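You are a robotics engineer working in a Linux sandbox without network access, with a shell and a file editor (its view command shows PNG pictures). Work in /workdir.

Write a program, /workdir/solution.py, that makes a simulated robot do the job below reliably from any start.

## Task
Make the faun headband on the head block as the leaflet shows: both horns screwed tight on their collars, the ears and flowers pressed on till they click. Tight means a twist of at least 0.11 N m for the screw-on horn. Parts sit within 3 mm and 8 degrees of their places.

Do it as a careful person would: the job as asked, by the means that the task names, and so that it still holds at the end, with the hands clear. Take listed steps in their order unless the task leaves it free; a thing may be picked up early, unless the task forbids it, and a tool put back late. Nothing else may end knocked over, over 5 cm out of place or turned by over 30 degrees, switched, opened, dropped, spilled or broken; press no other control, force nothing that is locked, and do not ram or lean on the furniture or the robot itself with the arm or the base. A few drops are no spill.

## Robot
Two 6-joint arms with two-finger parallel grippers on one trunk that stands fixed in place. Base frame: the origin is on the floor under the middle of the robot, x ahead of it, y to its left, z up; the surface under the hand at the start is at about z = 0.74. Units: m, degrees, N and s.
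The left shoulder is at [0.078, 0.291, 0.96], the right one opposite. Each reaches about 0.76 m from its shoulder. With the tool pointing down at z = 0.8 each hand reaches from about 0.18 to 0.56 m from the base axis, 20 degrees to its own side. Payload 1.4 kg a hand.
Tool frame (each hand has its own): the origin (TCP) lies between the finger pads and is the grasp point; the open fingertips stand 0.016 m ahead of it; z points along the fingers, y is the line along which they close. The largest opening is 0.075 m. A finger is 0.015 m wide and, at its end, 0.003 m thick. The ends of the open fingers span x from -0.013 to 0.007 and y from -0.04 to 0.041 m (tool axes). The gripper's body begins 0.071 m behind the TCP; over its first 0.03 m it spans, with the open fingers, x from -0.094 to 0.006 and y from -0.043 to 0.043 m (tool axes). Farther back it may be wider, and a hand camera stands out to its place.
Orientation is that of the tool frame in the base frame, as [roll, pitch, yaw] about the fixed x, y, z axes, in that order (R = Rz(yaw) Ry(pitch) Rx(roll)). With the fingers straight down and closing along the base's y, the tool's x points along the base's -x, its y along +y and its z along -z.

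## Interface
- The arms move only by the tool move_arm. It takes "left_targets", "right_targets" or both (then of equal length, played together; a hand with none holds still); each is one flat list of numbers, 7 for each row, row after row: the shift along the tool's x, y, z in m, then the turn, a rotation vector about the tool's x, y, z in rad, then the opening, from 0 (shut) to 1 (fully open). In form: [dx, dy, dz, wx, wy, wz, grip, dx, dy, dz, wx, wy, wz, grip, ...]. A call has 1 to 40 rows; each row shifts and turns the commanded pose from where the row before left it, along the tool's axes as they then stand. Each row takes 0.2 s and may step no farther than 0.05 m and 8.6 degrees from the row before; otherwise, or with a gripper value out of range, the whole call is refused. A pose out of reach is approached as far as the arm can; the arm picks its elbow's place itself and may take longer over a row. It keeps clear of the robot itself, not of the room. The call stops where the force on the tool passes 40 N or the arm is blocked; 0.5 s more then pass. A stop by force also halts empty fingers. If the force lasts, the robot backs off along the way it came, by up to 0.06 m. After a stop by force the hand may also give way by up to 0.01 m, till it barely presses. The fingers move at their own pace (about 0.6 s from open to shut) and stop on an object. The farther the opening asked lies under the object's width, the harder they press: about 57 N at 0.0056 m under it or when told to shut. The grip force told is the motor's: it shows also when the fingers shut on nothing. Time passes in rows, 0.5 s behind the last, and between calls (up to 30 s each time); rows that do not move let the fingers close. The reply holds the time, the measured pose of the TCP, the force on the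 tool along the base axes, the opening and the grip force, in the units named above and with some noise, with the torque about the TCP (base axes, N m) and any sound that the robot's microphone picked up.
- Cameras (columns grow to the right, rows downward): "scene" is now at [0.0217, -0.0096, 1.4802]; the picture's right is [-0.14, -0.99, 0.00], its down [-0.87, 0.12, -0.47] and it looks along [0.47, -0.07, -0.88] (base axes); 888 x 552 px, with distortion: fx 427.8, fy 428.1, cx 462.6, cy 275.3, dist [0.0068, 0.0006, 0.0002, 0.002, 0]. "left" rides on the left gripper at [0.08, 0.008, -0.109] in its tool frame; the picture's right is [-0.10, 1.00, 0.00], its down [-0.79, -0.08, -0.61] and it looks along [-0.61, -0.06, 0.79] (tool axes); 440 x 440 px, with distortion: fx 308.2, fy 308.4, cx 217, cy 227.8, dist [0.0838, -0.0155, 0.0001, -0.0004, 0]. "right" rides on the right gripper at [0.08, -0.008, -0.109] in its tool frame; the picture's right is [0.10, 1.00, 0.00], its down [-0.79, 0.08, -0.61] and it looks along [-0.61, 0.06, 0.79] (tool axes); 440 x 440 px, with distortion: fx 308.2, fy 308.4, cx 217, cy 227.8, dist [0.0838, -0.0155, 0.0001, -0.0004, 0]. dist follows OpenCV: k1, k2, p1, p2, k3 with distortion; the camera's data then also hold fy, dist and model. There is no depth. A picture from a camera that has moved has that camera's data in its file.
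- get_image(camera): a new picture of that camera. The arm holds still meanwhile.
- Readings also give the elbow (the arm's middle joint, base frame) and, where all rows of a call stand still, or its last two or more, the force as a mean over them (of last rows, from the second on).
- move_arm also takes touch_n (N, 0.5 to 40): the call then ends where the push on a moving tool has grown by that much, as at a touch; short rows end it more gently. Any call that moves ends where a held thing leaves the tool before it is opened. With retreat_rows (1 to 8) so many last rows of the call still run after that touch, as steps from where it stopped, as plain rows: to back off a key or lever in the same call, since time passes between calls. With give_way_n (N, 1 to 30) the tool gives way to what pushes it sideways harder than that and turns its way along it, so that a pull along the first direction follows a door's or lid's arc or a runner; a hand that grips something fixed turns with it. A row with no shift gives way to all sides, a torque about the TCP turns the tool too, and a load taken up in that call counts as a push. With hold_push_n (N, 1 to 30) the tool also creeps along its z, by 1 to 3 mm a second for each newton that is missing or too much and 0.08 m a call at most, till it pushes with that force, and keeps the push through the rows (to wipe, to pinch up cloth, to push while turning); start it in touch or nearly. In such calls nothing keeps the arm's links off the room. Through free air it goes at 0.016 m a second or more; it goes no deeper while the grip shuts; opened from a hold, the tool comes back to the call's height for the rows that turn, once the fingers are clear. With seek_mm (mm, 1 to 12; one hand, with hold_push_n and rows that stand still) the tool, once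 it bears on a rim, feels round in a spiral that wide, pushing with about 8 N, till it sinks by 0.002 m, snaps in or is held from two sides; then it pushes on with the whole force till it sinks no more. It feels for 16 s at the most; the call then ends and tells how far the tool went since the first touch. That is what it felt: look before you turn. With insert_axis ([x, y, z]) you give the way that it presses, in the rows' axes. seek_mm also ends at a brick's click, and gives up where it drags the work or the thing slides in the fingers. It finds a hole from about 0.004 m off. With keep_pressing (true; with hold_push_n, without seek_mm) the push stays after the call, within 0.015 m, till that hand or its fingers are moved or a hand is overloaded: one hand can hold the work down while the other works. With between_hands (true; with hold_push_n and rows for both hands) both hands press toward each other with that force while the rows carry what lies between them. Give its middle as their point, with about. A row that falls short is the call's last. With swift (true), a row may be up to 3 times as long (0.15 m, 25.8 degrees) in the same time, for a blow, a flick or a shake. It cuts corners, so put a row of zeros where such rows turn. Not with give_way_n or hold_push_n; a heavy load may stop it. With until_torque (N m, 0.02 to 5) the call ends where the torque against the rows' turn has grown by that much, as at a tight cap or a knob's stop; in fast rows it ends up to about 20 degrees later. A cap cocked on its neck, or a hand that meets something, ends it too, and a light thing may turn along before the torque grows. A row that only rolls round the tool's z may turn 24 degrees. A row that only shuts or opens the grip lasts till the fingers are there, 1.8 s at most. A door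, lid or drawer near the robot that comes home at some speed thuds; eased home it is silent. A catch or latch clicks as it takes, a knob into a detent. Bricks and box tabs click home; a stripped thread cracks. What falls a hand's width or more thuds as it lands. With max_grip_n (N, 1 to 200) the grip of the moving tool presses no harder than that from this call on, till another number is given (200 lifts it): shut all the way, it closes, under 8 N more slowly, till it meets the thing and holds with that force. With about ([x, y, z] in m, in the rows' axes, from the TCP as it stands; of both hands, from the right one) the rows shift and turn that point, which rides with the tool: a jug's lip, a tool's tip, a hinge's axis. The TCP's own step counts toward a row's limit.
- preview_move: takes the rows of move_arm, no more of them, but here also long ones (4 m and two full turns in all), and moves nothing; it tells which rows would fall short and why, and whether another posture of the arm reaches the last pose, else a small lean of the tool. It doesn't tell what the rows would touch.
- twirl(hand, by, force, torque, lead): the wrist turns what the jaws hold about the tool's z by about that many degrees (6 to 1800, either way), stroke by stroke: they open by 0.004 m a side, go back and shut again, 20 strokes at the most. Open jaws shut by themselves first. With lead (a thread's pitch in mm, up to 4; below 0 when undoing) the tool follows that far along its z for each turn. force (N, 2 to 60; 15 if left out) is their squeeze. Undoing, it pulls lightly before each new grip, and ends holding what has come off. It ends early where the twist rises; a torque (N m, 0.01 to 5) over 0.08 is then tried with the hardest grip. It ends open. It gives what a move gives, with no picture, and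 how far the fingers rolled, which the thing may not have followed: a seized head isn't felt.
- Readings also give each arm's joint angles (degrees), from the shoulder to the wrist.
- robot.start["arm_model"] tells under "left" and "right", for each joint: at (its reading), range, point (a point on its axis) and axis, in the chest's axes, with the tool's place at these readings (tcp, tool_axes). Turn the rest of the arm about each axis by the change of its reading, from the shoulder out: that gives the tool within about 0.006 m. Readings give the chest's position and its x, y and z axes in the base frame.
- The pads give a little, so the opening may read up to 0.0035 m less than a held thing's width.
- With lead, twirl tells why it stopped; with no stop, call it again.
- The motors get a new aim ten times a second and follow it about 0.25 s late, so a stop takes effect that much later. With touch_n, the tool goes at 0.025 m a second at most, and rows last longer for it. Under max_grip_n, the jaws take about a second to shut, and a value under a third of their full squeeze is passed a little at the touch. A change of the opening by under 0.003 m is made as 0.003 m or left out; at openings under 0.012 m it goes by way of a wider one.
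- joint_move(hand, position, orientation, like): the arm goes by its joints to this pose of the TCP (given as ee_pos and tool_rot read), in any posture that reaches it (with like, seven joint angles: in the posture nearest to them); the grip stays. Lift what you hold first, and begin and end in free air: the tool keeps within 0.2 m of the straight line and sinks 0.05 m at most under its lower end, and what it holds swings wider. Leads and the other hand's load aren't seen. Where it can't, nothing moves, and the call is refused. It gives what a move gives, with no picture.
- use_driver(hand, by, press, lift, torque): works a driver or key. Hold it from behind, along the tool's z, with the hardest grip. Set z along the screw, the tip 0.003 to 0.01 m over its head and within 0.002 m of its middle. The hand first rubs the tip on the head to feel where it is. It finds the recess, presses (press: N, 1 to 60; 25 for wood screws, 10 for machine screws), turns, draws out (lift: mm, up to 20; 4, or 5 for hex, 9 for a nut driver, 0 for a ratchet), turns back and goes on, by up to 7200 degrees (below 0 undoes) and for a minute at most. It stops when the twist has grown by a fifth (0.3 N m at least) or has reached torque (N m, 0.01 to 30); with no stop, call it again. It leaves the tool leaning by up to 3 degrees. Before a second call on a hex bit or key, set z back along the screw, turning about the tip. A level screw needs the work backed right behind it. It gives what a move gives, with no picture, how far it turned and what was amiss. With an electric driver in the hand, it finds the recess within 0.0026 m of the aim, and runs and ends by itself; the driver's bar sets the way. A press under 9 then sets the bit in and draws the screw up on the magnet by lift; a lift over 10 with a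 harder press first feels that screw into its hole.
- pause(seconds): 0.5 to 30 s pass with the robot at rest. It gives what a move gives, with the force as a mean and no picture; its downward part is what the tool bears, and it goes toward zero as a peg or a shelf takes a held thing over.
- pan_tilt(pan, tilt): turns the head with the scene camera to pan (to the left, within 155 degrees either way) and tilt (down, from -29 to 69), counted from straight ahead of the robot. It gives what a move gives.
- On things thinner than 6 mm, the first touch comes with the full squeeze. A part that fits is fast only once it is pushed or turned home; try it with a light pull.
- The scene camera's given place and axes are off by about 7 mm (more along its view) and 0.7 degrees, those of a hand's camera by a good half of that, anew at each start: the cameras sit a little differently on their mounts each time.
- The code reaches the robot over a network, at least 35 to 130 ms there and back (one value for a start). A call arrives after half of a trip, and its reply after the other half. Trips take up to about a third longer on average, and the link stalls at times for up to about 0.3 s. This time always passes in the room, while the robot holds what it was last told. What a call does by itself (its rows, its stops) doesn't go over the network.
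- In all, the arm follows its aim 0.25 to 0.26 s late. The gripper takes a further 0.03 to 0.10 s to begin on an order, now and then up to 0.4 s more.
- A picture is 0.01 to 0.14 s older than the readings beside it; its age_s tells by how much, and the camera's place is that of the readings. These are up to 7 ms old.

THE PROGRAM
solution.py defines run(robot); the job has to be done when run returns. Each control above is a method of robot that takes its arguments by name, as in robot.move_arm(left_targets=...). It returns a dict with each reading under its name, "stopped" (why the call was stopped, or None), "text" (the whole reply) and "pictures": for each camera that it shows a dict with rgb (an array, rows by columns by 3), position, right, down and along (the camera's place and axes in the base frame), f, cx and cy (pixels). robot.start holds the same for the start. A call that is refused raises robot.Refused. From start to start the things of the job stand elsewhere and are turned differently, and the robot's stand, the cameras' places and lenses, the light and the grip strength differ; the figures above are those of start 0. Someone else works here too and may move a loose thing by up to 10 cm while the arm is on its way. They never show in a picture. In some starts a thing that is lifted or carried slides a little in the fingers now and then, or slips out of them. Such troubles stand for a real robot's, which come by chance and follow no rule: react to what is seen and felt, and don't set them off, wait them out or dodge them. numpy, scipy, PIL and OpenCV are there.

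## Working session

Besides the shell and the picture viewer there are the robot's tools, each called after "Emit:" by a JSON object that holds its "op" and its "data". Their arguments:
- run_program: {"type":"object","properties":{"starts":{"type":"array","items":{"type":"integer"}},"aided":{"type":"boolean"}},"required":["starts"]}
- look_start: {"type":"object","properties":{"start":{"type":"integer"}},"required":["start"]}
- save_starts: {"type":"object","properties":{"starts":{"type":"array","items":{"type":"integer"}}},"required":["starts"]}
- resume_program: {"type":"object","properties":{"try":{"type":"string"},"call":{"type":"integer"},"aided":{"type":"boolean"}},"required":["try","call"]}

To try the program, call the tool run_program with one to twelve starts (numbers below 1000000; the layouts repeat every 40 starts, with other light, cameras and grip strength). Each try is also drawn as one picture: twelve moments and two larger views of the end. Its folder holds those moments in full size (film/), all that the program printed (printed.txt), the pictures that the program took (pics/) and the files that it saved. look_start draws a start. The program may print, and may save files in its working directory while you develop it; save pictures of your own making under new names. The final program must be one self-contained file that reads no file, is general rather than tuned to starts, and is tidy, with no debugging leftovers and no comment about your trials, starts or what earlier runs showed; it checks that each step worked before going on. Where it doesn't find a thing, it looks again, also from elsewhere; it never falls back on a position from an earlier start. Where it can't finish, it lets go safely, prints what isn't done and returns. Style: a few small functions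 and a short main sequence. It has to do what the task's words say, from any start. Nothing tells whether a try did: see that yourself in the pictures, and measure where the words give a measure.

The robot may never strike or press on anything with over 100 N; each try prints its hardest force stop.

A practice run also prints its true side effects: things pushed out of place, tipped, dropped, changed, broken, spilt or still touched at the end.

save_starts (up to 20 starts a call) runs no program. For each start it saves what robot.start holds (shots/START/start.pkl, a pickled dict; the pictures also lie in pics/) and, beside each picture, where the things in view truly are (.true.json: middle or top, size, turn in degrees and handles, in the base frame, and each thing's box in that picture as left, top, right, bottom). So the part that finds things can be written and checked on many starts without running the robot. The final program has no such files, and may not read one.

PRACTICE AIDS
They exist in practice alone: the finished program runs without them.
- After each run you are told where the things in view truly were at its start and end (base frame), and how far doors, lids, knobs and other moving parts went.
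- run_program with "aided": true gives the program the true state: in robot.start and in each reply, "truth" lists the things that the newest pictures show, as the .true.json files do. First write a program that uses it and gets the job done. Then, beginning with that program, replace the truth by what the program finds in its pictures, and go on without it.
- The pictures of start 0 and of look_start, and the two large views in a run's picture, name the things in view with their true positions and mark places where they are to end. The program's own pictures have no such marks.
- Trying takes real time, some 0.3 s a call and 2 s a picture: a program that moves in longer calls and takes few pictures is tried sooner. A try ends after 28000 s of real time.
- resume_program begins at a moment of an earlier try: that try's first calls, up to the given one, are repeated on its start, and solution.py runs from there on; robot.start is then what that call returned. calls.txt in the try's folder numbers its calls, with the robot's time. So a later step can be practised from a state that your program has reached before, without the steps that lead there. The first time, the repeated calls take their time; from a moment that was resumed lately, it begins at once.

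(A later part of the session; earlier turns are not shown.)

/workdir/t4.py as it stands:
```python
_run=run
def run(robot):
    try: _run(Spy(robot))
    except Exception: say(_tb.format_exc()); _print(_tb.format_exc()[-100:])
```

```bash
cd /workdir && wc -l src/*.py devtail.py t4.py && cat src/12_make.py src/13_run.py
```

```text
    86 src/01_geometry.py
    83 src/02_shape.py
    64 src/03_kin.py
   123 src/04_models.py
    89 src/05_belief.py
   238 src/06_vision.py
    72 src/06x_find.py
   193 src/07_arm.py
   160 src/08_parts.py
    79 src/09_space.py
   229 src/10_bench.py
   155 src/11_plan.py
   278 src/12_make.py
    13 src/13_run.py
    95 devtail.py
     4 t4.py
  1961 total


# ---------------------------------------------------------------- handling the parts

TURNING_GRIP, TURNING_GAP = 10, 48


def yaw_of(T):
    return np.degrees(np.arctan2(T[1, 0], T[0, 0]))


class Maker(Bench):
    def pinch(self, arm, part, tool, width, force):
        self.go(arm, part.pose @ tool @ shift(-BACK * Z), width + SPARE)
        if not self.look(arm.camera).shows(part) and part.parent is self.board:
            raise Trouble('it is not where it was')
        arm.line(part.pose @ tool @ shift(-3 * Z))
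        self.look(arm.camera)
        arm.settle(part.pose @ tool, PAD, (1, 1, 0.7), 2, 5)
        arm.fingers(0, force)
        if not max(width - 7, 1) < arm.opening < width + 5:
            self.let_go(arm, width)
            raise Trouble('the fingers missed it')

    def grab(self, part):
        """Takes a part from the table or from the other hand."""
        (arm, tool, width), giver = Planner(self, part).first_grasp(), part.parent
        self.pinch(arm, part, tool, width, part.kind.squeeze)
        part.ride_on(arm)
        part.state = shift(-Y * apply(part.state @ tool, PAD)) @ part.state
        part.loosen(3, 1)
        if giver is arm.other:
            self.let_go(giver)
            arm.line(arm.pose @ shift(-BACK * Z))
            self.park(giver)
        else:
            arm.line(shift(LIFT * Z) @ arm.pose)
        self.check_hold(arm, part)

    def let_go(self, arm, width=None):
        arm.fingers((width or arm.opening + 1.5) + SPARE)
        arm.line(arm.pose @ shift(-BACK * Z))

    def check_hold(self, arm, part):
        if arm.opening < 1:
            raise Trouble('it slipped out of the fingers')
        part.slide()
        self.look(arm.camera)

    def carry(self, arm, part):
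        """Takes a held part to its seat, or to where it is gripped anew."""
        try:
            *_, end, where = Planner(self, part).plan(keep=True)[0]
        except Trouble:
            end, where = Planner(self, part).refuge(), 'table'
        if where == 'seat':
            self.set_on(arm, part, end)
        elif where == 'table':
            self.set_down(arm, part, end)
        else:
            self.go(arm, end @ inverse(part.state))
            self.check_hold(arm, part)
            self.peer(part.centre, [arm.camera.pose[:3, 3]], subject=part)
            self.grab(part)

    def set_down(self, arm, part, place):
        self.go(arm, shift(LIFT * Z) @ place @ inverse(part.state))
        self.check_hold(arm, part)
        arm.line(shift(-Z) @ place @ inverse(part.state), 0.15)
        part.ride_on(self.board)
        part.loosen(6, 2)
        self.let_go(arm)

    def set_on(self, arm, part, seat):
        arm.heard = ''
        self.lower(arm, part, seat)
        if part.shape is HORN:
            self.first_turn(arm, part)
        elif part.kind.top and part.kind.turns:
            self.press(arm, part, 10 * Z)
        part.fast = arm.clicked
        part.ride_on(part.host)
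        self.let_go(arm)
        self.confirm(part)

    def lower(self, arm, part, seat):
        """Lowers the held part onto its pin while the other hand watches."""
        def above(rise):
            return part.host.pose @ shift(rise * Z) @ seat @ inverse(part.state)
        self.go(arm, above(part.stem + 15))
        self.check_hold(arm, part)
        tip = apply(part.host.pose @ seat, CROWN + 25 * Z if part is self.band else part.stem * Z)
        later = arm.solids(posture(arm.base, np.array([above(0), above(0) @ shift(-BACK * Z)])))
        self.peer(tip, [arm.camera.pose[:3, 3]], subject=part, avoid=later)
        for _ in range(4):
            arm.line(above(part.stem + 4), 0.15)
            for _ in range(3):
                self.look_with_both()
                before = arm.q
                if arm.settle(above(part.stem + 2), part.state[:3, 3]) and before is arm.q:
                    break
            arm.line(above(part.kind.proud - 1), 0.08)
            self.jostle()
            part.loosen(2, 1)
            self.look_with_both()
            if part.on_pin:
                return
        raise Trouble('it does not go onto its pin')

    def press(self, arm, part, point):
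        """Pushes harder and harder, toward the band's feet so that it stays upright, till there is a click."""
        at = apply(self.band.offset @ part.seat, point)
        way = self.head.pose[:3, :3] @ unit(at.clip((-8, -70, 0), (8, 70, 0)) - at)
        for force in (14, 22, 30, 34):
            if not arm.clicked:
                arm.push(apply(inverse(arm.pose) @ part.pose, point), force * way)

    def poke(self, part):
        """Presses a part home with the shut fingertips."""
        arm, tool, _ = Planner(self, part, part.kind.unhindered(touches(part.kind.top * Z))).touch()
        arm.heard = ''
        self.go(arm, part.pose @ shift(10 * Z) @ tool @ shift(-15 * Z), 0)
        self.look(arm.camera)
        arm.line(part.pose @ shift(3 * Z) @ tool)
        self.look(arm.camera)
        arm.settle(part.pose @ shift(2 * Z) @ tool, PAD, 1, 3, 5)
        arm.line(part.pose @ shift(-1.5 * Z) @ tool, 0.08)
        self.press(arm, part, part.kind.top * Z)
        part.fast = arm.clicked
        arm.line(part.pose @ shift(10 * Z) @ tool @ shift(-15 * Z))

    def upright(self, horn):
        """A horn's seat as it is when the band stands straight."""
        return self.head.pose @ self.band.seat @ horn.seat

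    def first_turn(self, arm, horn):
        """Starts the thread, so that the horn stays on when the fingers open."""
        self.park(arm.other)
        swings = np.array([turn(horn.pose[:3, 2], -degrees, horn.pose[:3, 3]) @ arm.pose for degrees in range(5, 91, 5)])
        free = np.minimum.accumulate(self.within_reach(arm, swings, self.space(arm, horn), 3))
        if free[0]:
            arm.follow(posture(arm.base, swings[free]), 0.6, -2 * Z)

    def within_reach(self, arm, tools, space, slack):
        """At which tool poses there is room for the hand to open and to draw back."""
        there, back = posture(arm.base, np.array([tools, tools @ shift(-BACK * Z)]))
        gaps = np.minimum(space.clearance(arm, there, TURNING_GAP), space.clearance(arm, back, TURNING_GAP))
        return (arm.slack(there) > slack) & (arm.slack(back) > 0) & (gaps > 3)

    def arc(self, horn):
        """The arm and the tool poses, in the seat's frame, of the longest swing round a horn."""
        space, arcs = self.space(horn, *self.arms), []
        for arm, tilt in itertools.product(self.arms, (78, 84, 90)):
            tools = np.array([shift(19 * Z) @ downward(yaw, tilt) @ shift(-PAD) for yaw in range(130, -131, -5)])
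            free = self.within_reach(arm, self.upright(horn) @ tools, space, 7)
            arcs += [(arm, tools[run[free[run]]]) for run in np.split(np.arange(len(tools)), np.flatnonzero(~free))]
        arm, tools = max(arcs, key=lambda arc: len(arc[1]))
        if len(tools) < 6:
            raise Trouble('there is no room to turn it')
        return arm, tools

    def straddle(self, arm, horn, tool):
        self.go(arm, self.band.pose @ horn.seat @ tool @ shift(-BACK * Z), TURNING_GAP)
        self.look(arm.camera)
        arm.line(self.band.pose @ horn.seat @ tool)
        self.look(arm.camera)

    def screw(self, horn):
        """Turns a horn stroke by stroke, till it is down on its collar and no longer follows the fingers."""
        arm, tools = self.arc(horn)
        stroke = 5 * (len(tools) - 1)
        self.park(arm.other)
        self.straddle(arm, horn, tools[0])
        for _ in range(int((THREAD + 3) * 360 / stroke)):
            arm.settle(self.band.pose @ horn.seat @ tools[0], PAD, 1.2, 2, 3)
            arm.fingers(0, TURNING_GRIP)
            path = posture(arm.base, self.upright(horn) @ tools)
            with suppress(Trouble):
                arm.follow(path[1:], 0.8, -3 * Z, until_torque=0.2)
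            twist = arm.twist
            arm.fingers(TURNING_GAP)
            arm.follow(path[np.linalg.norm(path - arm.q, axis=1).argmin()::-1])
            if self.turn_of(horn, arm.camera, stroke) < 15 and twist > 0.15 and horn.offset[2, 3] < 2:
                horn.fast = True
                break
        arm.line(arm.pose @ shift(-BACK * Z))

    def turn_of(self, horn, camera, most):
        """Sees how far a horn has turned on its stud."""
        view, before = View(self.picture(camera), camera), yaw_of(horn.state)
        poses = [self.band.pose @ horn.seat @ shift(horn.offset[2, 3] * Z) @ turn(Z, before - d) for d in range(0, most + 10, 5)]
        scores = view.match(HORN, poses, lattice((4, 4, 0), 1), view.covered(self.solids(horn), horn.centre))
        horn.put(self.band, poses[scores.max(1).argmax()], (1, 1, 6), 0.5)
        self.jostle()
        if not self.study(view).shows(horn):
            raise Trouble('it is not on its stud')
        return (before - yaw_of(horn.state) + 90) % 360 - 90

    def confirm(self, part):
        """Looks whether a part sits as it should, now that the hand is off it."""
        part.loosen(2, 1.5)
        self.jostle()
        views = self.look_with_both()
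        if not any(view.shows(part) for view in views):
            part.found *= self.peer(part.centre, [view.eye for view in views], subject=part).shows(part)
        part.done = part.found and part.on_pin and (part.fast or not part.kind.proud)

    def straighten(self):
        """Sets the band upright in its rests, by a horn."""
        band = self.band
        for horn in [part for part in self.parts if part.shape is HORN] * 3:
            self.peer(band.centre, [self.peer(band.centre, subject=band).eye], subject=band)
            if np.linalg.norm(apply(band.offset, CROWN) - CROWN) < 2:
                return
            try:
                arm, tool, width = Planner(self, horn).touch()
                self.pinch(arm, horn, tool, width, TURNING_GRIP)
                target = self.upright(horn) @ horn.offset @ tool
                arm.line(target, 0.1)
                arm.settle(target, PAD, tries=4)
                band.state = band.seat
                band.loosen((0.5, 3, 1), 0.5, np.zeros(3))
                self.let_go(arm)
            except Trouble:
                self.recover()
        raise Trouble('the headband does not stand straight')

    def advance(self, part):
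        """Does the next thing that a part needs."""
        if not part.found:
            self.search(part)
        elif part.parent in self.arms:
            self.carry(part.parent, part)
        elif part.on_pin:
            if part.kind.proud and not part.fast:
                (self.screw if part.shape is HORN else self.poke)(part)
            self.confirm(part)
        else:
            self.inspect(part)
            self.grab(part)

    def recover(self):
        """Draws the hands out of tight places and notes what they have lost."""
        for arm in self.arms:
            part = self.held(arm)
            if part and arm.opening < 1:
                part.ride_on(self.board)
                part.found, part = 0, None
            with suppress(Trouble):
                if part:
                    arm.line(shift(LIFT * Z) @ arm.pose)
                elif self.space(arm).clearance(arm, arm.q[None], arm.opening)[0] < 8:
                    self.let_go(arm)
        self.jostle()

    def fit_on(self, part):
        setbacks = 0
        for _ in range(40):
            if part.done:
                return
            try:
                self.advance(part)
            except Trouble as trouble:
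                print(f'{part.name}: {trouble}')
                part.mishaps += [arm.pose for arm in self.arms]
                self.recover()
                setbacks += 1
                if setbacks > 8:
                    break
        raise Trouble(f'the {part.name} could not be fitted')

    def clear_away(self):
        """Sets down what the hands still hold and takes them out of the way."""
        for arm in self.arms:
            with suppress(Trouble):
                if part := self.held(arm):
                    self.set_down(arm, part, Planner(self, part).refuge())
                self.park(arm)


def run(robot):
    maker = Maker(robot)
    try:
        maker.survey()
        for part in maker.parts:
            maker.fit_on(part)
        maker.straighten()
        print('The faun headband is made.')
    except Trouble as trouble:
        print(f'Not finished: {trouble}. Still to fit:', ', '.join(part.name for part in maker.parts if not part.done) or 'nothing')
    maker.clear_away()
```

```bash
cd /workdir && cat src/01_geometry.py src/02_shape.py src/03_kin.py src/04_models.py
```

```text
"""Makes the faun headband on the head block. Lengths are in millimetres, forces in newtons.

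Outlines of solid models are fitted to the pictures. One Kalman filter holds the poses of all things together
with the errors of arms and cameras, so each picture also calibrates the robot.
"""
import copy
import itertools
from collections import namedtuple
from contextlib import suppress
from functools import cached_property, lru_cache

import cv2
import numpy as np
from scipy.linalg import block_diag
from scipy.ndimage import gaussian_filter1d
from scipy.spatial import ConvexHull, cKDTree
from scipy.spatial.transform import Rotation

X, Y, Z = np.eye(3)


class Trouble(Exception):
    """A step did not go as planned."""


# ---------------------------------------------------------------- poses

def unit(v):
    v = np.asarray(v, float)
    return v / np.maximum(np.linalg.norm(v, axis=-1, keepdims=True), 1e-12)


def pose(axes=None, at=(0, 0, 0)):
    T = np.eye(4)
    if axes is not None:
        T[:3, :3] = axes
    T[:3, 3] = at
    return T


def shift(v):
    return pose(at=v)


def turn(axis, degrees, about=(0, 0, 0)):
    R = cv2.Rodrigues(unit(axis) * np.radians(degrees))[0]
    return pose(R, about - R @ np.asarray(about, float))


def inverse(T):
    return np.linalg.inv(T)


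def apply(T, points):
    """Points moved by one pose or by each of a stack of poses."""
    points = np.asarray(points, float)
    offset = T[..., None, :3, 3] if points.ndim > 1 else T[..., :3, 3]
    return points @ np.swapaxes(T[..., :3, :3], -1, -2) + offset


def from_twist(twist):
    return pose(cv2.Rodrigues(np.array(twist[:3], float))[0], twist[3:])


def to_twist(T):
    return np.r_[Rotation.from_matrix(T[:3, :3]).as_rotvec(), T[:3, 3]]


def adjoint(T):
    """Carries a small twist from the frame T into T's parent frame."""
    R = T[:3, :3]
    return np.block([[R, np.zeros((3, 3))], [np.cross(T[:3, 3], R.T).T, R]])


def angle(a, b):
    return np.degrees(np.arccos(np.clip(np.sum(unit(a) * unit(b), -1), -1, 1)))


def lattice(halves, step):
    """Evenly spaced points in a box around the origin."""
    return np.array(list(itertools.product(*(np.arange(-(half // step), half // step + 1) * step for half in halves))))


def spread(degrees, mm):
    """The covariance of a twist with these standard deviations."""
    return np.diag(np.r_[np.radians(degrees) * np.ones(3), mm * np.ones(3)] ** 2)


# ---------------------------------------------------------------- solids

def box(low, high):
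    return np.array(list(itertools.product(*zip(low, high))), float)


def lathe(profile, at=(0, 0, 0), sides=20):
    """Points of a body of revolution about z, from (radius, height) pairs."""
    a = np.arange(sides) * 2 * np.pi / sides
    return np.vstack([np.c_[r * np.cos(a), r * np.sin(a), np.full(sides, z)] for r, z in profile]) + at


def rod(a, b, radius):
    along = np.subtract(b, a)
    side = unit(np.cross(along, Z + 1e-3 * Y))
    axes = np.c_[side, np.cross(unit(along), side), unit(along)]
    return apply(pose(axes, a), lathe([(radius, 0), (radius, np.linalg.norm(along))], sides=10))


class Shape:
    """A rigid thing made of convex pieces, each given as (colour, points). Colours that blend make no edges."""

    def __init__(self, pieces, step=2.5, blends=False):
        self.pieces, self.step, self.blends = pieces, step, blends
        self.colours = np.array([colour for colour, _ in pieces])
        self.points = np.vstack([points for _, points in pieces])
        self.centre = (self.points.min(0) + self.points.max(0)) / 2
        self.radius = np.linalg.norm(self.points - self.centre, axis=1).max()
        self.centres = np.array([(p.min(0) + p.max(0)) / 2 for _, p in pieces])
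        self.radii = np.array([np.linalg.norm(p - c, axis=1).max() for (_, p), c in zip(pieces, self.centres)])
        self.planes, edges, first = [], [], 0
        for k, (_, points) in enumerate(pieces):
            hull = ConvexHull(points)
            self.planes.append(np.unique(hull.equations.round(4), axis=0))
            normals = hull.equations[:, :3]
            for face, corner in np.argwhere(hull.neighbors > np.arange(len(normals))[:, None]):
                other = hull.neighbors[face, corner]
                if normals[face] @ normals[other] < 0.99999:
                    a, b = np.delete(hull.simplices[face], corner)
                    n = int(np.ceil(np.linalg.norm(points[a] - points[b]) / step))
                    edges += [(k, first + a, first + b, (i + 0.5) / n, 1 / n, *normals[face], *normals[other])
                              for i in range(n)]
            first += len(points)
        edges = np.array(edges)
        self.piece, self.a, self.b = edges[:, :3].T.astype(int)
        self.share = edges[:, 3:4]
        run = self.points[self.b] - self.points[self.a]
        self.middle, self.run = self.points[self.a] + run * edges[:, 3:4], run * edges[:, 4:5]
        self.faces = edges[:, 5:].reshape(-1, 2, 3)

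    @cached_property
    def skin(self):
        """Points spread all over the surface."""
        found = [self.points]
        for _, points in self.pieces:
            for corners in points[ConvexHull(points).simplices]:
                n = int(np.linalg.norm(corners - np.roll(corners, 1, 0), axis=1).max() / self.step) + 1
                i, j = np.triu_indices(n + 1)
                found.append(np.c_[i, j - i, n - j] @ corners / n)
        found = np.vstack(found)
        return found[np.unique(np.round(found / self.step * 1.3), axis=0, return_index=True)[1]]

    def rim(self, eye):
        """Which bits of edge lie on a piece's outline as seen from the eye."""
        facing = np.einsum('nij,nj->ni', self.faces, eye - self.middle)
        return np.flatnonzero(facing[:, 0] * facing[:, 1] < 0)

    def hit(self, eye, rays):
        """How far along each ray the shape is first met, and which piece that is."""
        depth, piece = np.full(len(rays), np.inf), np.full(len(rays), -1)
        to = self.centres - eye
        along = np.maximum(unit(rays) @ to.T, 0)
        near = (to ** 2).sum(1) - along ** 2 < self.radii ** 2
        for k in np.flatnonzero(near.any(0)):
            i, planes = np.flatnonzero(near[:, k]), self.planes[k]
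            slope = rays[i] @ planes[:, :3].T + 1e-12
            t = -(planes[:, :3] @ eye + planes[:, 3]) / slope
            enter, leave = np.where(slope < 0, t, 0).max(1), np.where(slope > 0, t, np.inf).min(1)
            met = (0 < enter) & (enter < leave) & (enter < depth[i])
            depth[i[met]], piece[i[met]] = enter[met], k
        return depth, piece


# ---------------------------------------------------------------- kinematics

SHOULDER_OUT, UPPER_ARM, FOREARM, FOREARM_BEND, WRIST = 20.0, 264.0, 252.24, np.radians(13.76), 74.1
TOOL, MAST = np.array([44.0, 0, 166.2]), 70
LIMITS = np.radians([(-120, 120), (-60, 118), (27, 170), (-88, 88), (-88, 88), (-118, 118)])


def spin(axis, radians):
    """Rotation matrices about base axis 0, 1 or 2."""
    i, j = (axis + 1) % 3, (axis + 2) % 3
    R = np.zeros(np.shape(radians) + (3, 3))
    R[..., axis, axis] = 1
    R[..., i, i] = R[..., j, j] = np.cos(radians)
    R[..., j, i], R[..., i, j] = np.sin(radians), -np.sin(radians)
    return R


def chain(base, q):
    """The tool's pose and a point and the axis of each joint, for one or many postures."""
    q = np.moveaxis(np.asarray(q, float), -1, 0)
    swing = spin(2, q[0])
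    pitched = swing @ spin(1, q[1] + q[2] + q[3])
    R = pitched @ spin(0, q[4]) @ spin(2, q[5])
    shoulder = base + SHOULDER_OUT * swing[..., 0]
    elbow = shoulder + UPPER_ARM * (swing @ spin(1, q[1]))[..., 2]
    wrist = elbow + FOREARM * (swing @ spin(1, q[1] + q[2] - FOREARM_BEND))[..., 2]
    hub = wrist + WRIST * pitched[..., 2]
    T = np.zeros(R.shape[:-2] + (4, 4))
    T[..., :3, :3], T[..., :3, 3], T[..., 3, 3] = R, hub + R @ TOOL, 1
    points = np.stack([base + 0 * hub, shoulder, elbow, wrist, hub, hub], -2)
    axes = np.stack([swing[..., 2], *[swing[..., 1]] * 3, pitched[..., 0], R[..., 2]], -2)
    return T, points, axes


def posture(base, T):
    """The joint angles for one or many tool poses."""
    R = T[..., :3, :3]
    x, y, z = np.moveaxis(T[..., :3, 3] - R @ TOOL - base, -1, 0)
    swing = np.arctan2(y, x)
    M = spin(2, -swing) @ R
    pitch = np.arctan2(M[..., 0, 2], M[..., 2, 2]) % (2 * np.pi)
    out, up = np.hypot(x, y) - SHOULDER_OUT - WRIST * np.sin(pitch), z - WRIST * np.cos(pitch)
    bend = np.arccos(np.clip((out ** 2 + up ** 2 - UPPER_ARM ** 2 - FOREARM ** 2) / (2 * UPPER_ARM * FOREARM), -1, 1))
    lift = np.arctan2(out, up) - np.arctan2(FOREARM * np.sin(bend), UPPER_ARM + FOREARM * np.cos(bend))
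    elbow = bend + FOREARM_BEND
    return np.stack([swing, lift, elbow, pitch - lift - elbow, -np.arcsin(np.clip(M[..., 1, 2], -1, 1)),
                     np.arctan2(M[..., 1, 0], M[..., 1, 1])], -1)


def jacobian(base, q, at):
    """Turn and shift of the point `at`, in base axes, for each joint's radian."""
    _, points, axes = chain(base, q)
    return np.vstack([axes.T, np.cross(axes, at - points).T])


def load(base, q):
    """The share of a typical full load that the arm's weight puts on each joint."""
    T, points, axes = chain(base, q)
    ends = np.concatenate([points[..., 2:, :], apply(T, (-30, 0, -80))[..., None, :]], -2)
    masses = np.array([1.25, 0.75, 0.3, 0.3, 0.7]) * (np.arange(5) >= np.arange(6)[:, None] - 1)
    lever = masses @ ends - masses.sum(1)[:, None] * points
    return (np.cross(Z, lever) * axes).sum(-1) / (1, 700, 600, 100, 40, 10)


# ---------------------------------------------------------------- what the things look like

# Mean and scatter of brightness, redness and yellowness, in logarithms. 'none' only hides what lies behind it.
COLOURS = {
    'board': ((5.00, 0.04, 0.33), (0.35, 0.030, 0.08)),
    'peg': ((4.47, 0.12, 0.47), (0.39, 0.029, 0.08)),
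    'head': ((4.66, 0.11, 0.46), (0.37, 0.025, 0.08)),
    'dark': ((3.90, 0.01, 0.04), (0.45, 0.040, 0.10)),
    'hand': ((3.70, 0.02, 0.03), (0.50, 0.090, 0.14)),
    'steel': ((4.60, 0.00, 0.12), (0.50, 0.050, 0.10)),
    'brown': ((3.84, 0.18, 0.24), (0.42, 0.043, 0.08)),
    'green': ((3.80, -0.28, 0.53), (0.55, 0.125, 0.14)),
    'moss': ((4.45, -0.46, 0.67), (0.40, 0.080, 0.10)),
    'root': ((4.06, 0.14, 0.28), (0.38, 0.049, 0.12)),
    'horn': ((4.40, 0.06, 0.53), (0.32, 0.029, 0.12)),
    'tip': ((4.60, 0.01, 0.66), (0.38, 0.032, 0.11)),
    'ear': ((4.57, 0.18, 0.48), (0.31, 0.020, 0.05)),
    'lining': ((4.65, 0.26, 0.12), (0.35, 0.040, 0.06)),
    'gold': ((4.75, -0.07, 0.88), (0.38, 0.075, 0.27)),
    'yellow': ((4.50, -0.20, 1.17), (0.38, 0.090, 0.23)),
    'white': ((5.25, 0.01, 0.12), (0.32, 0.025, 0.07)),
    'red': ((3.50, 1.00, 0.10), (0.45, 0.260, 0.10)),
    'pink': ((4.14, 0.59, -0.08), (0.45, 0.120, 0.09)),
}
NUMBER = {colour: k + 1 for k, colour in enumerate(COLOURS)}
TABLE, BOARD_HALF, BOARD_THICK = 740.0, np.array([135.0, 420.0]), 9.0
REST, COLLAR_THICK, THREAD = 39.4, 9.7, 7.0
STUD, EAR_PEG, CROWN = np.array([0, 41.1, 113.4]), np.array([0, 86.0, 65.3]), np.array([0, 0, 117.7])
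VINE = np.array([(-47.1, 0, 111.6), (-44.1, 34.1, 105.6), (-35.1, 66.1, 88.6)])
MIRROR = np.array([1, -1, 1])


def both_sides(pieces):
    return pieces + [(colour, points * MIRROR) for colour, points in pieces]


def post(at, radius, height):
    return lathe([(radius, 0), (radius, height - 1), (radius - 0.8, height)], at, sides=10)


def head_shape():
    dome = [(np.cos(a), 85.3 + 65.2 * np.sin(a) ** 1.04) for a in np.radians(np.linspace(0, 87, 12))]
    cheek = np.array([(x, y, z) for x, z in ((12, 38.4), (21.5, 38.4), (17.7, 65), (22, 65)) for y in (60, 78)])
    rest = [('dark', cheek), ('dark', cheek * (-1, 1, 1)), ('dark', box((-21.5, 62, 32), (21.5, 78.7, 38.4)))]
    return Shape([('head', lathe([(1, 30.5), *dome], sides=40) * (76, 66, 1)), ('dark', lathe([(40, 12), (40, 31)])),
                  ('dark', lathe([(81.7, 0), (81.7, 11), (78.5, 12.7)], sides=48)), *both_sides(rest)], 4)


def pegs_shape():
    side = [post((-85.4, 335, 0), 4.3, 9), box((-97, 377.5, 0), (-74, 381.7, 17.5)),
            *[post((-90, y, 0), 2, 4) for y in (140, 200, 260)]]
    pegs = [*side, *[points * MIRROR for points in side],
            *[box((x - 4.3, y - 11.5, 0), (x + 4.3, y + 11.5, 18.5)) for x in (57, 93) for y in (187.3, 323.3)],
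            *[post((75, y, 0), 2.7, 7) for y in (-160, -245)], *[post((-20, y, 0), 3, 5) for y in (-150, -220)]]
    return Shape([('peg', points) for points in pegs], 3)


def band_shape():
    bow = [(70 * np.cos(a), 45.3 + 69.6 * np.sin(a), np.cos(a), np.sin(a)) for a in np.radians(range(0, 91, 10))]
    cuts = [[(x, y - d * ny, z - d * nz) for x in (-13, 13) for d in (0, 3.3)] for y, z, ny, nz in [(70, 0, 1, 0), *bow]]
    boss = lathe([(11.4, 0), (11.4, -14.3)], sides=24)
    boss[24:, 2] -= 0.8 * boss[24:, 1]
    twig = [*(VINE - 9.9 * Z), (-23.9, 72.1, 67.9), (-11.5, 71.2, 58.2)]
    leaf = np.array([(0, -2.7, 0), (0, 2.7, 0), (13.6, -3, 0), (13.6, 3, 0), (17.6, 0, 0), (13.6, 0, 2), (13.6, 0, -2)])
    side = [('brown', np.vstack(pair)) for pair in zip(cuts, cuts[1:])]
    side += [('brown', boss + STUD), ('steel', post(STUD, 3, 18.8)),
             ('brown', box((-8.8, 66, 60.3), (8.8, 95, 65.3))), ('steel', post(EAR_PEG, 3.3, 11))]
    side += [('green', rod(a, b, 2.5)) for a, b in zip(twig, twig[1:])]
    side += [('green', apply(turn(Z, 180 - yaw), leaf) + VINE[k] - 7 * Z)
             for k, yaw in ((0, 38), (1, -18), (1, 58), (2, 2), (2, 78))]
    knots = [*VINE, *(VINE[1:] * MIRROR)]
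    return Shape([*both_sides(side), ('green', lathe([(5.1, -4), (5.1, 0)], CROWN)),
                  *[('green', lathe([(5.5, -10), (5.5, 0)], at)) for at in knots],
                  *[('steel', post(at, 1.5, 8.2)) for at in [*knots, CROWN]]])


def horn_shape():
    middle = np.c_[(0, 0, 1, 3.5, 7.3, 12.7, 19.6, 26.8), np.zeros(8), np.linspace(0, 74, 8)]
    along = [Z, *unit(np.gradient(middle, axis=0))[1:]]
    rings = [apply(pose(np.c_[np.cross(Y, z), Y, z], at), lathe([(r, 0)]))
             for at, z, r in zip(middle, along, (17.1, 16.3, 14.9, 13, 10.6, 7.6, 4.5, 1.1))]
    colours = ['root'] * 2 + ['horn'] * 2 + ['tip'] * 3
    return Shape([(colour, np.vstack(rings[k:k + 2])) for k, colour in enumerate(colours)], blends=True)


def ear_shape(side):
    widths = (3.4, 8.2, 13.2, 16.8, 18.5, 17.6, 14.6, 10.2, 5.8, 1)
    leaf = lathe(zip(widths, (0, 4, 10, 18, 27, 36, 45, 54, 61, 67.1)), sides=16) * (0.3, 1, 1)
    lining = (leaf - 32 * Z) * (0.6, 0.72, 0.75) + (-2.7, 0, 32)
    return Shape([('ear', lathe([(8.5, 0), (8.5, 18), (5, 22.1)])), ('ear', apply(LEAF, leaf) * (1, side, 1)),
                  ('lining', apply(LEAF, lining) * (1, side, 1))], blends=True)


def flower_shape(bloom, colour, heart=None):
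    pieces = [('green', lathe([(6.2, 0), (6.8, 9.5)])), ('green', lathe([(6.8, 9.5), bloom[0]])), (colour, lathe(bloom))]
    return Shape(pieces + [(heart, lathe([(3.8, -1), (3.8, 0.1)], bloom[-1][1] * Z))] * bool(heart))


# Along a finger: tool z, its far edge in tool x, and its inner and outer face.
FINGER = np.array([(-74, -92, 1.2, 26), (-58, -92, 1.2, 25), (-44, -57.4, 0.9, 19.5), (-29, -37.8, 0.6, 13.3),
                   (-14, -27.5, 0.3, 7.1), (12.6, -4.9, -0.3, 2.45)])


@lru_cache(maxsize=40)
def hand_shape(opening):
    cuts = [[(x, y + opening / 2, z) for x in (far, 7.1) for y in faces] for z, far, *faces in FINGER]
    finger = [('hand' if k else 'none', np.vstack(cuts[k:k + 2])) for k in range(5)]
    return Shape([*both_sides(finger), ('none', box((-94, -45, -92), (9, 45, -58))),
                  ('none', lathe([(32, -200), (32, -92)], (-44, 0, 0))), ('none', box((64, -24, -136), (104, 24, -112)))], 4)


LEAF = shift((1.1, 6.6, 16.2)) @ turn(X, -62.3)
ROSE, DAISY = [(8.6, 11.3), (12.2, 14.6), (13.5, 21), (8.2, 23.9)], [(8.3, 12), (11.8, 14), (12.4, 20.8), (5.9, 22.8)]
HEAD, PEGS, BAND, HORN = head_shape(), pegs_shape(), band_shape(), horn_shape()
BOARD = Shape([*PEGS.pieces, *[('board', box((x, y, -BOARD_THICK), (x + 134.5, y + 140, 0)))
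                               for x in (-134.5, 0) for y in range(-420, 420, 140)]], 5)
COLLAR = Shape([('moss', lathe([(18.1, 0), (20.1, 2.8), (19.6, 6.5), (14, COLLAR_THICK)], sides=32))])
STAND = Shape([('none', box((-100, -440, 795), (161, 440, 865)))], 200)
NEIGHBOURS = Shape([('none', box((40, -900, 0), (400, -495, 125)))], 200)
LEAFLET = Shape([('white', box((0, -210, 0), (3, 210, 299)))], 8)
LINKS = [Shape([('none', lathe([(45, -35), (45, length + 35)], sides=10))], 15) for length in (UPPER_ARM, FOREARM, WRIST)]
```

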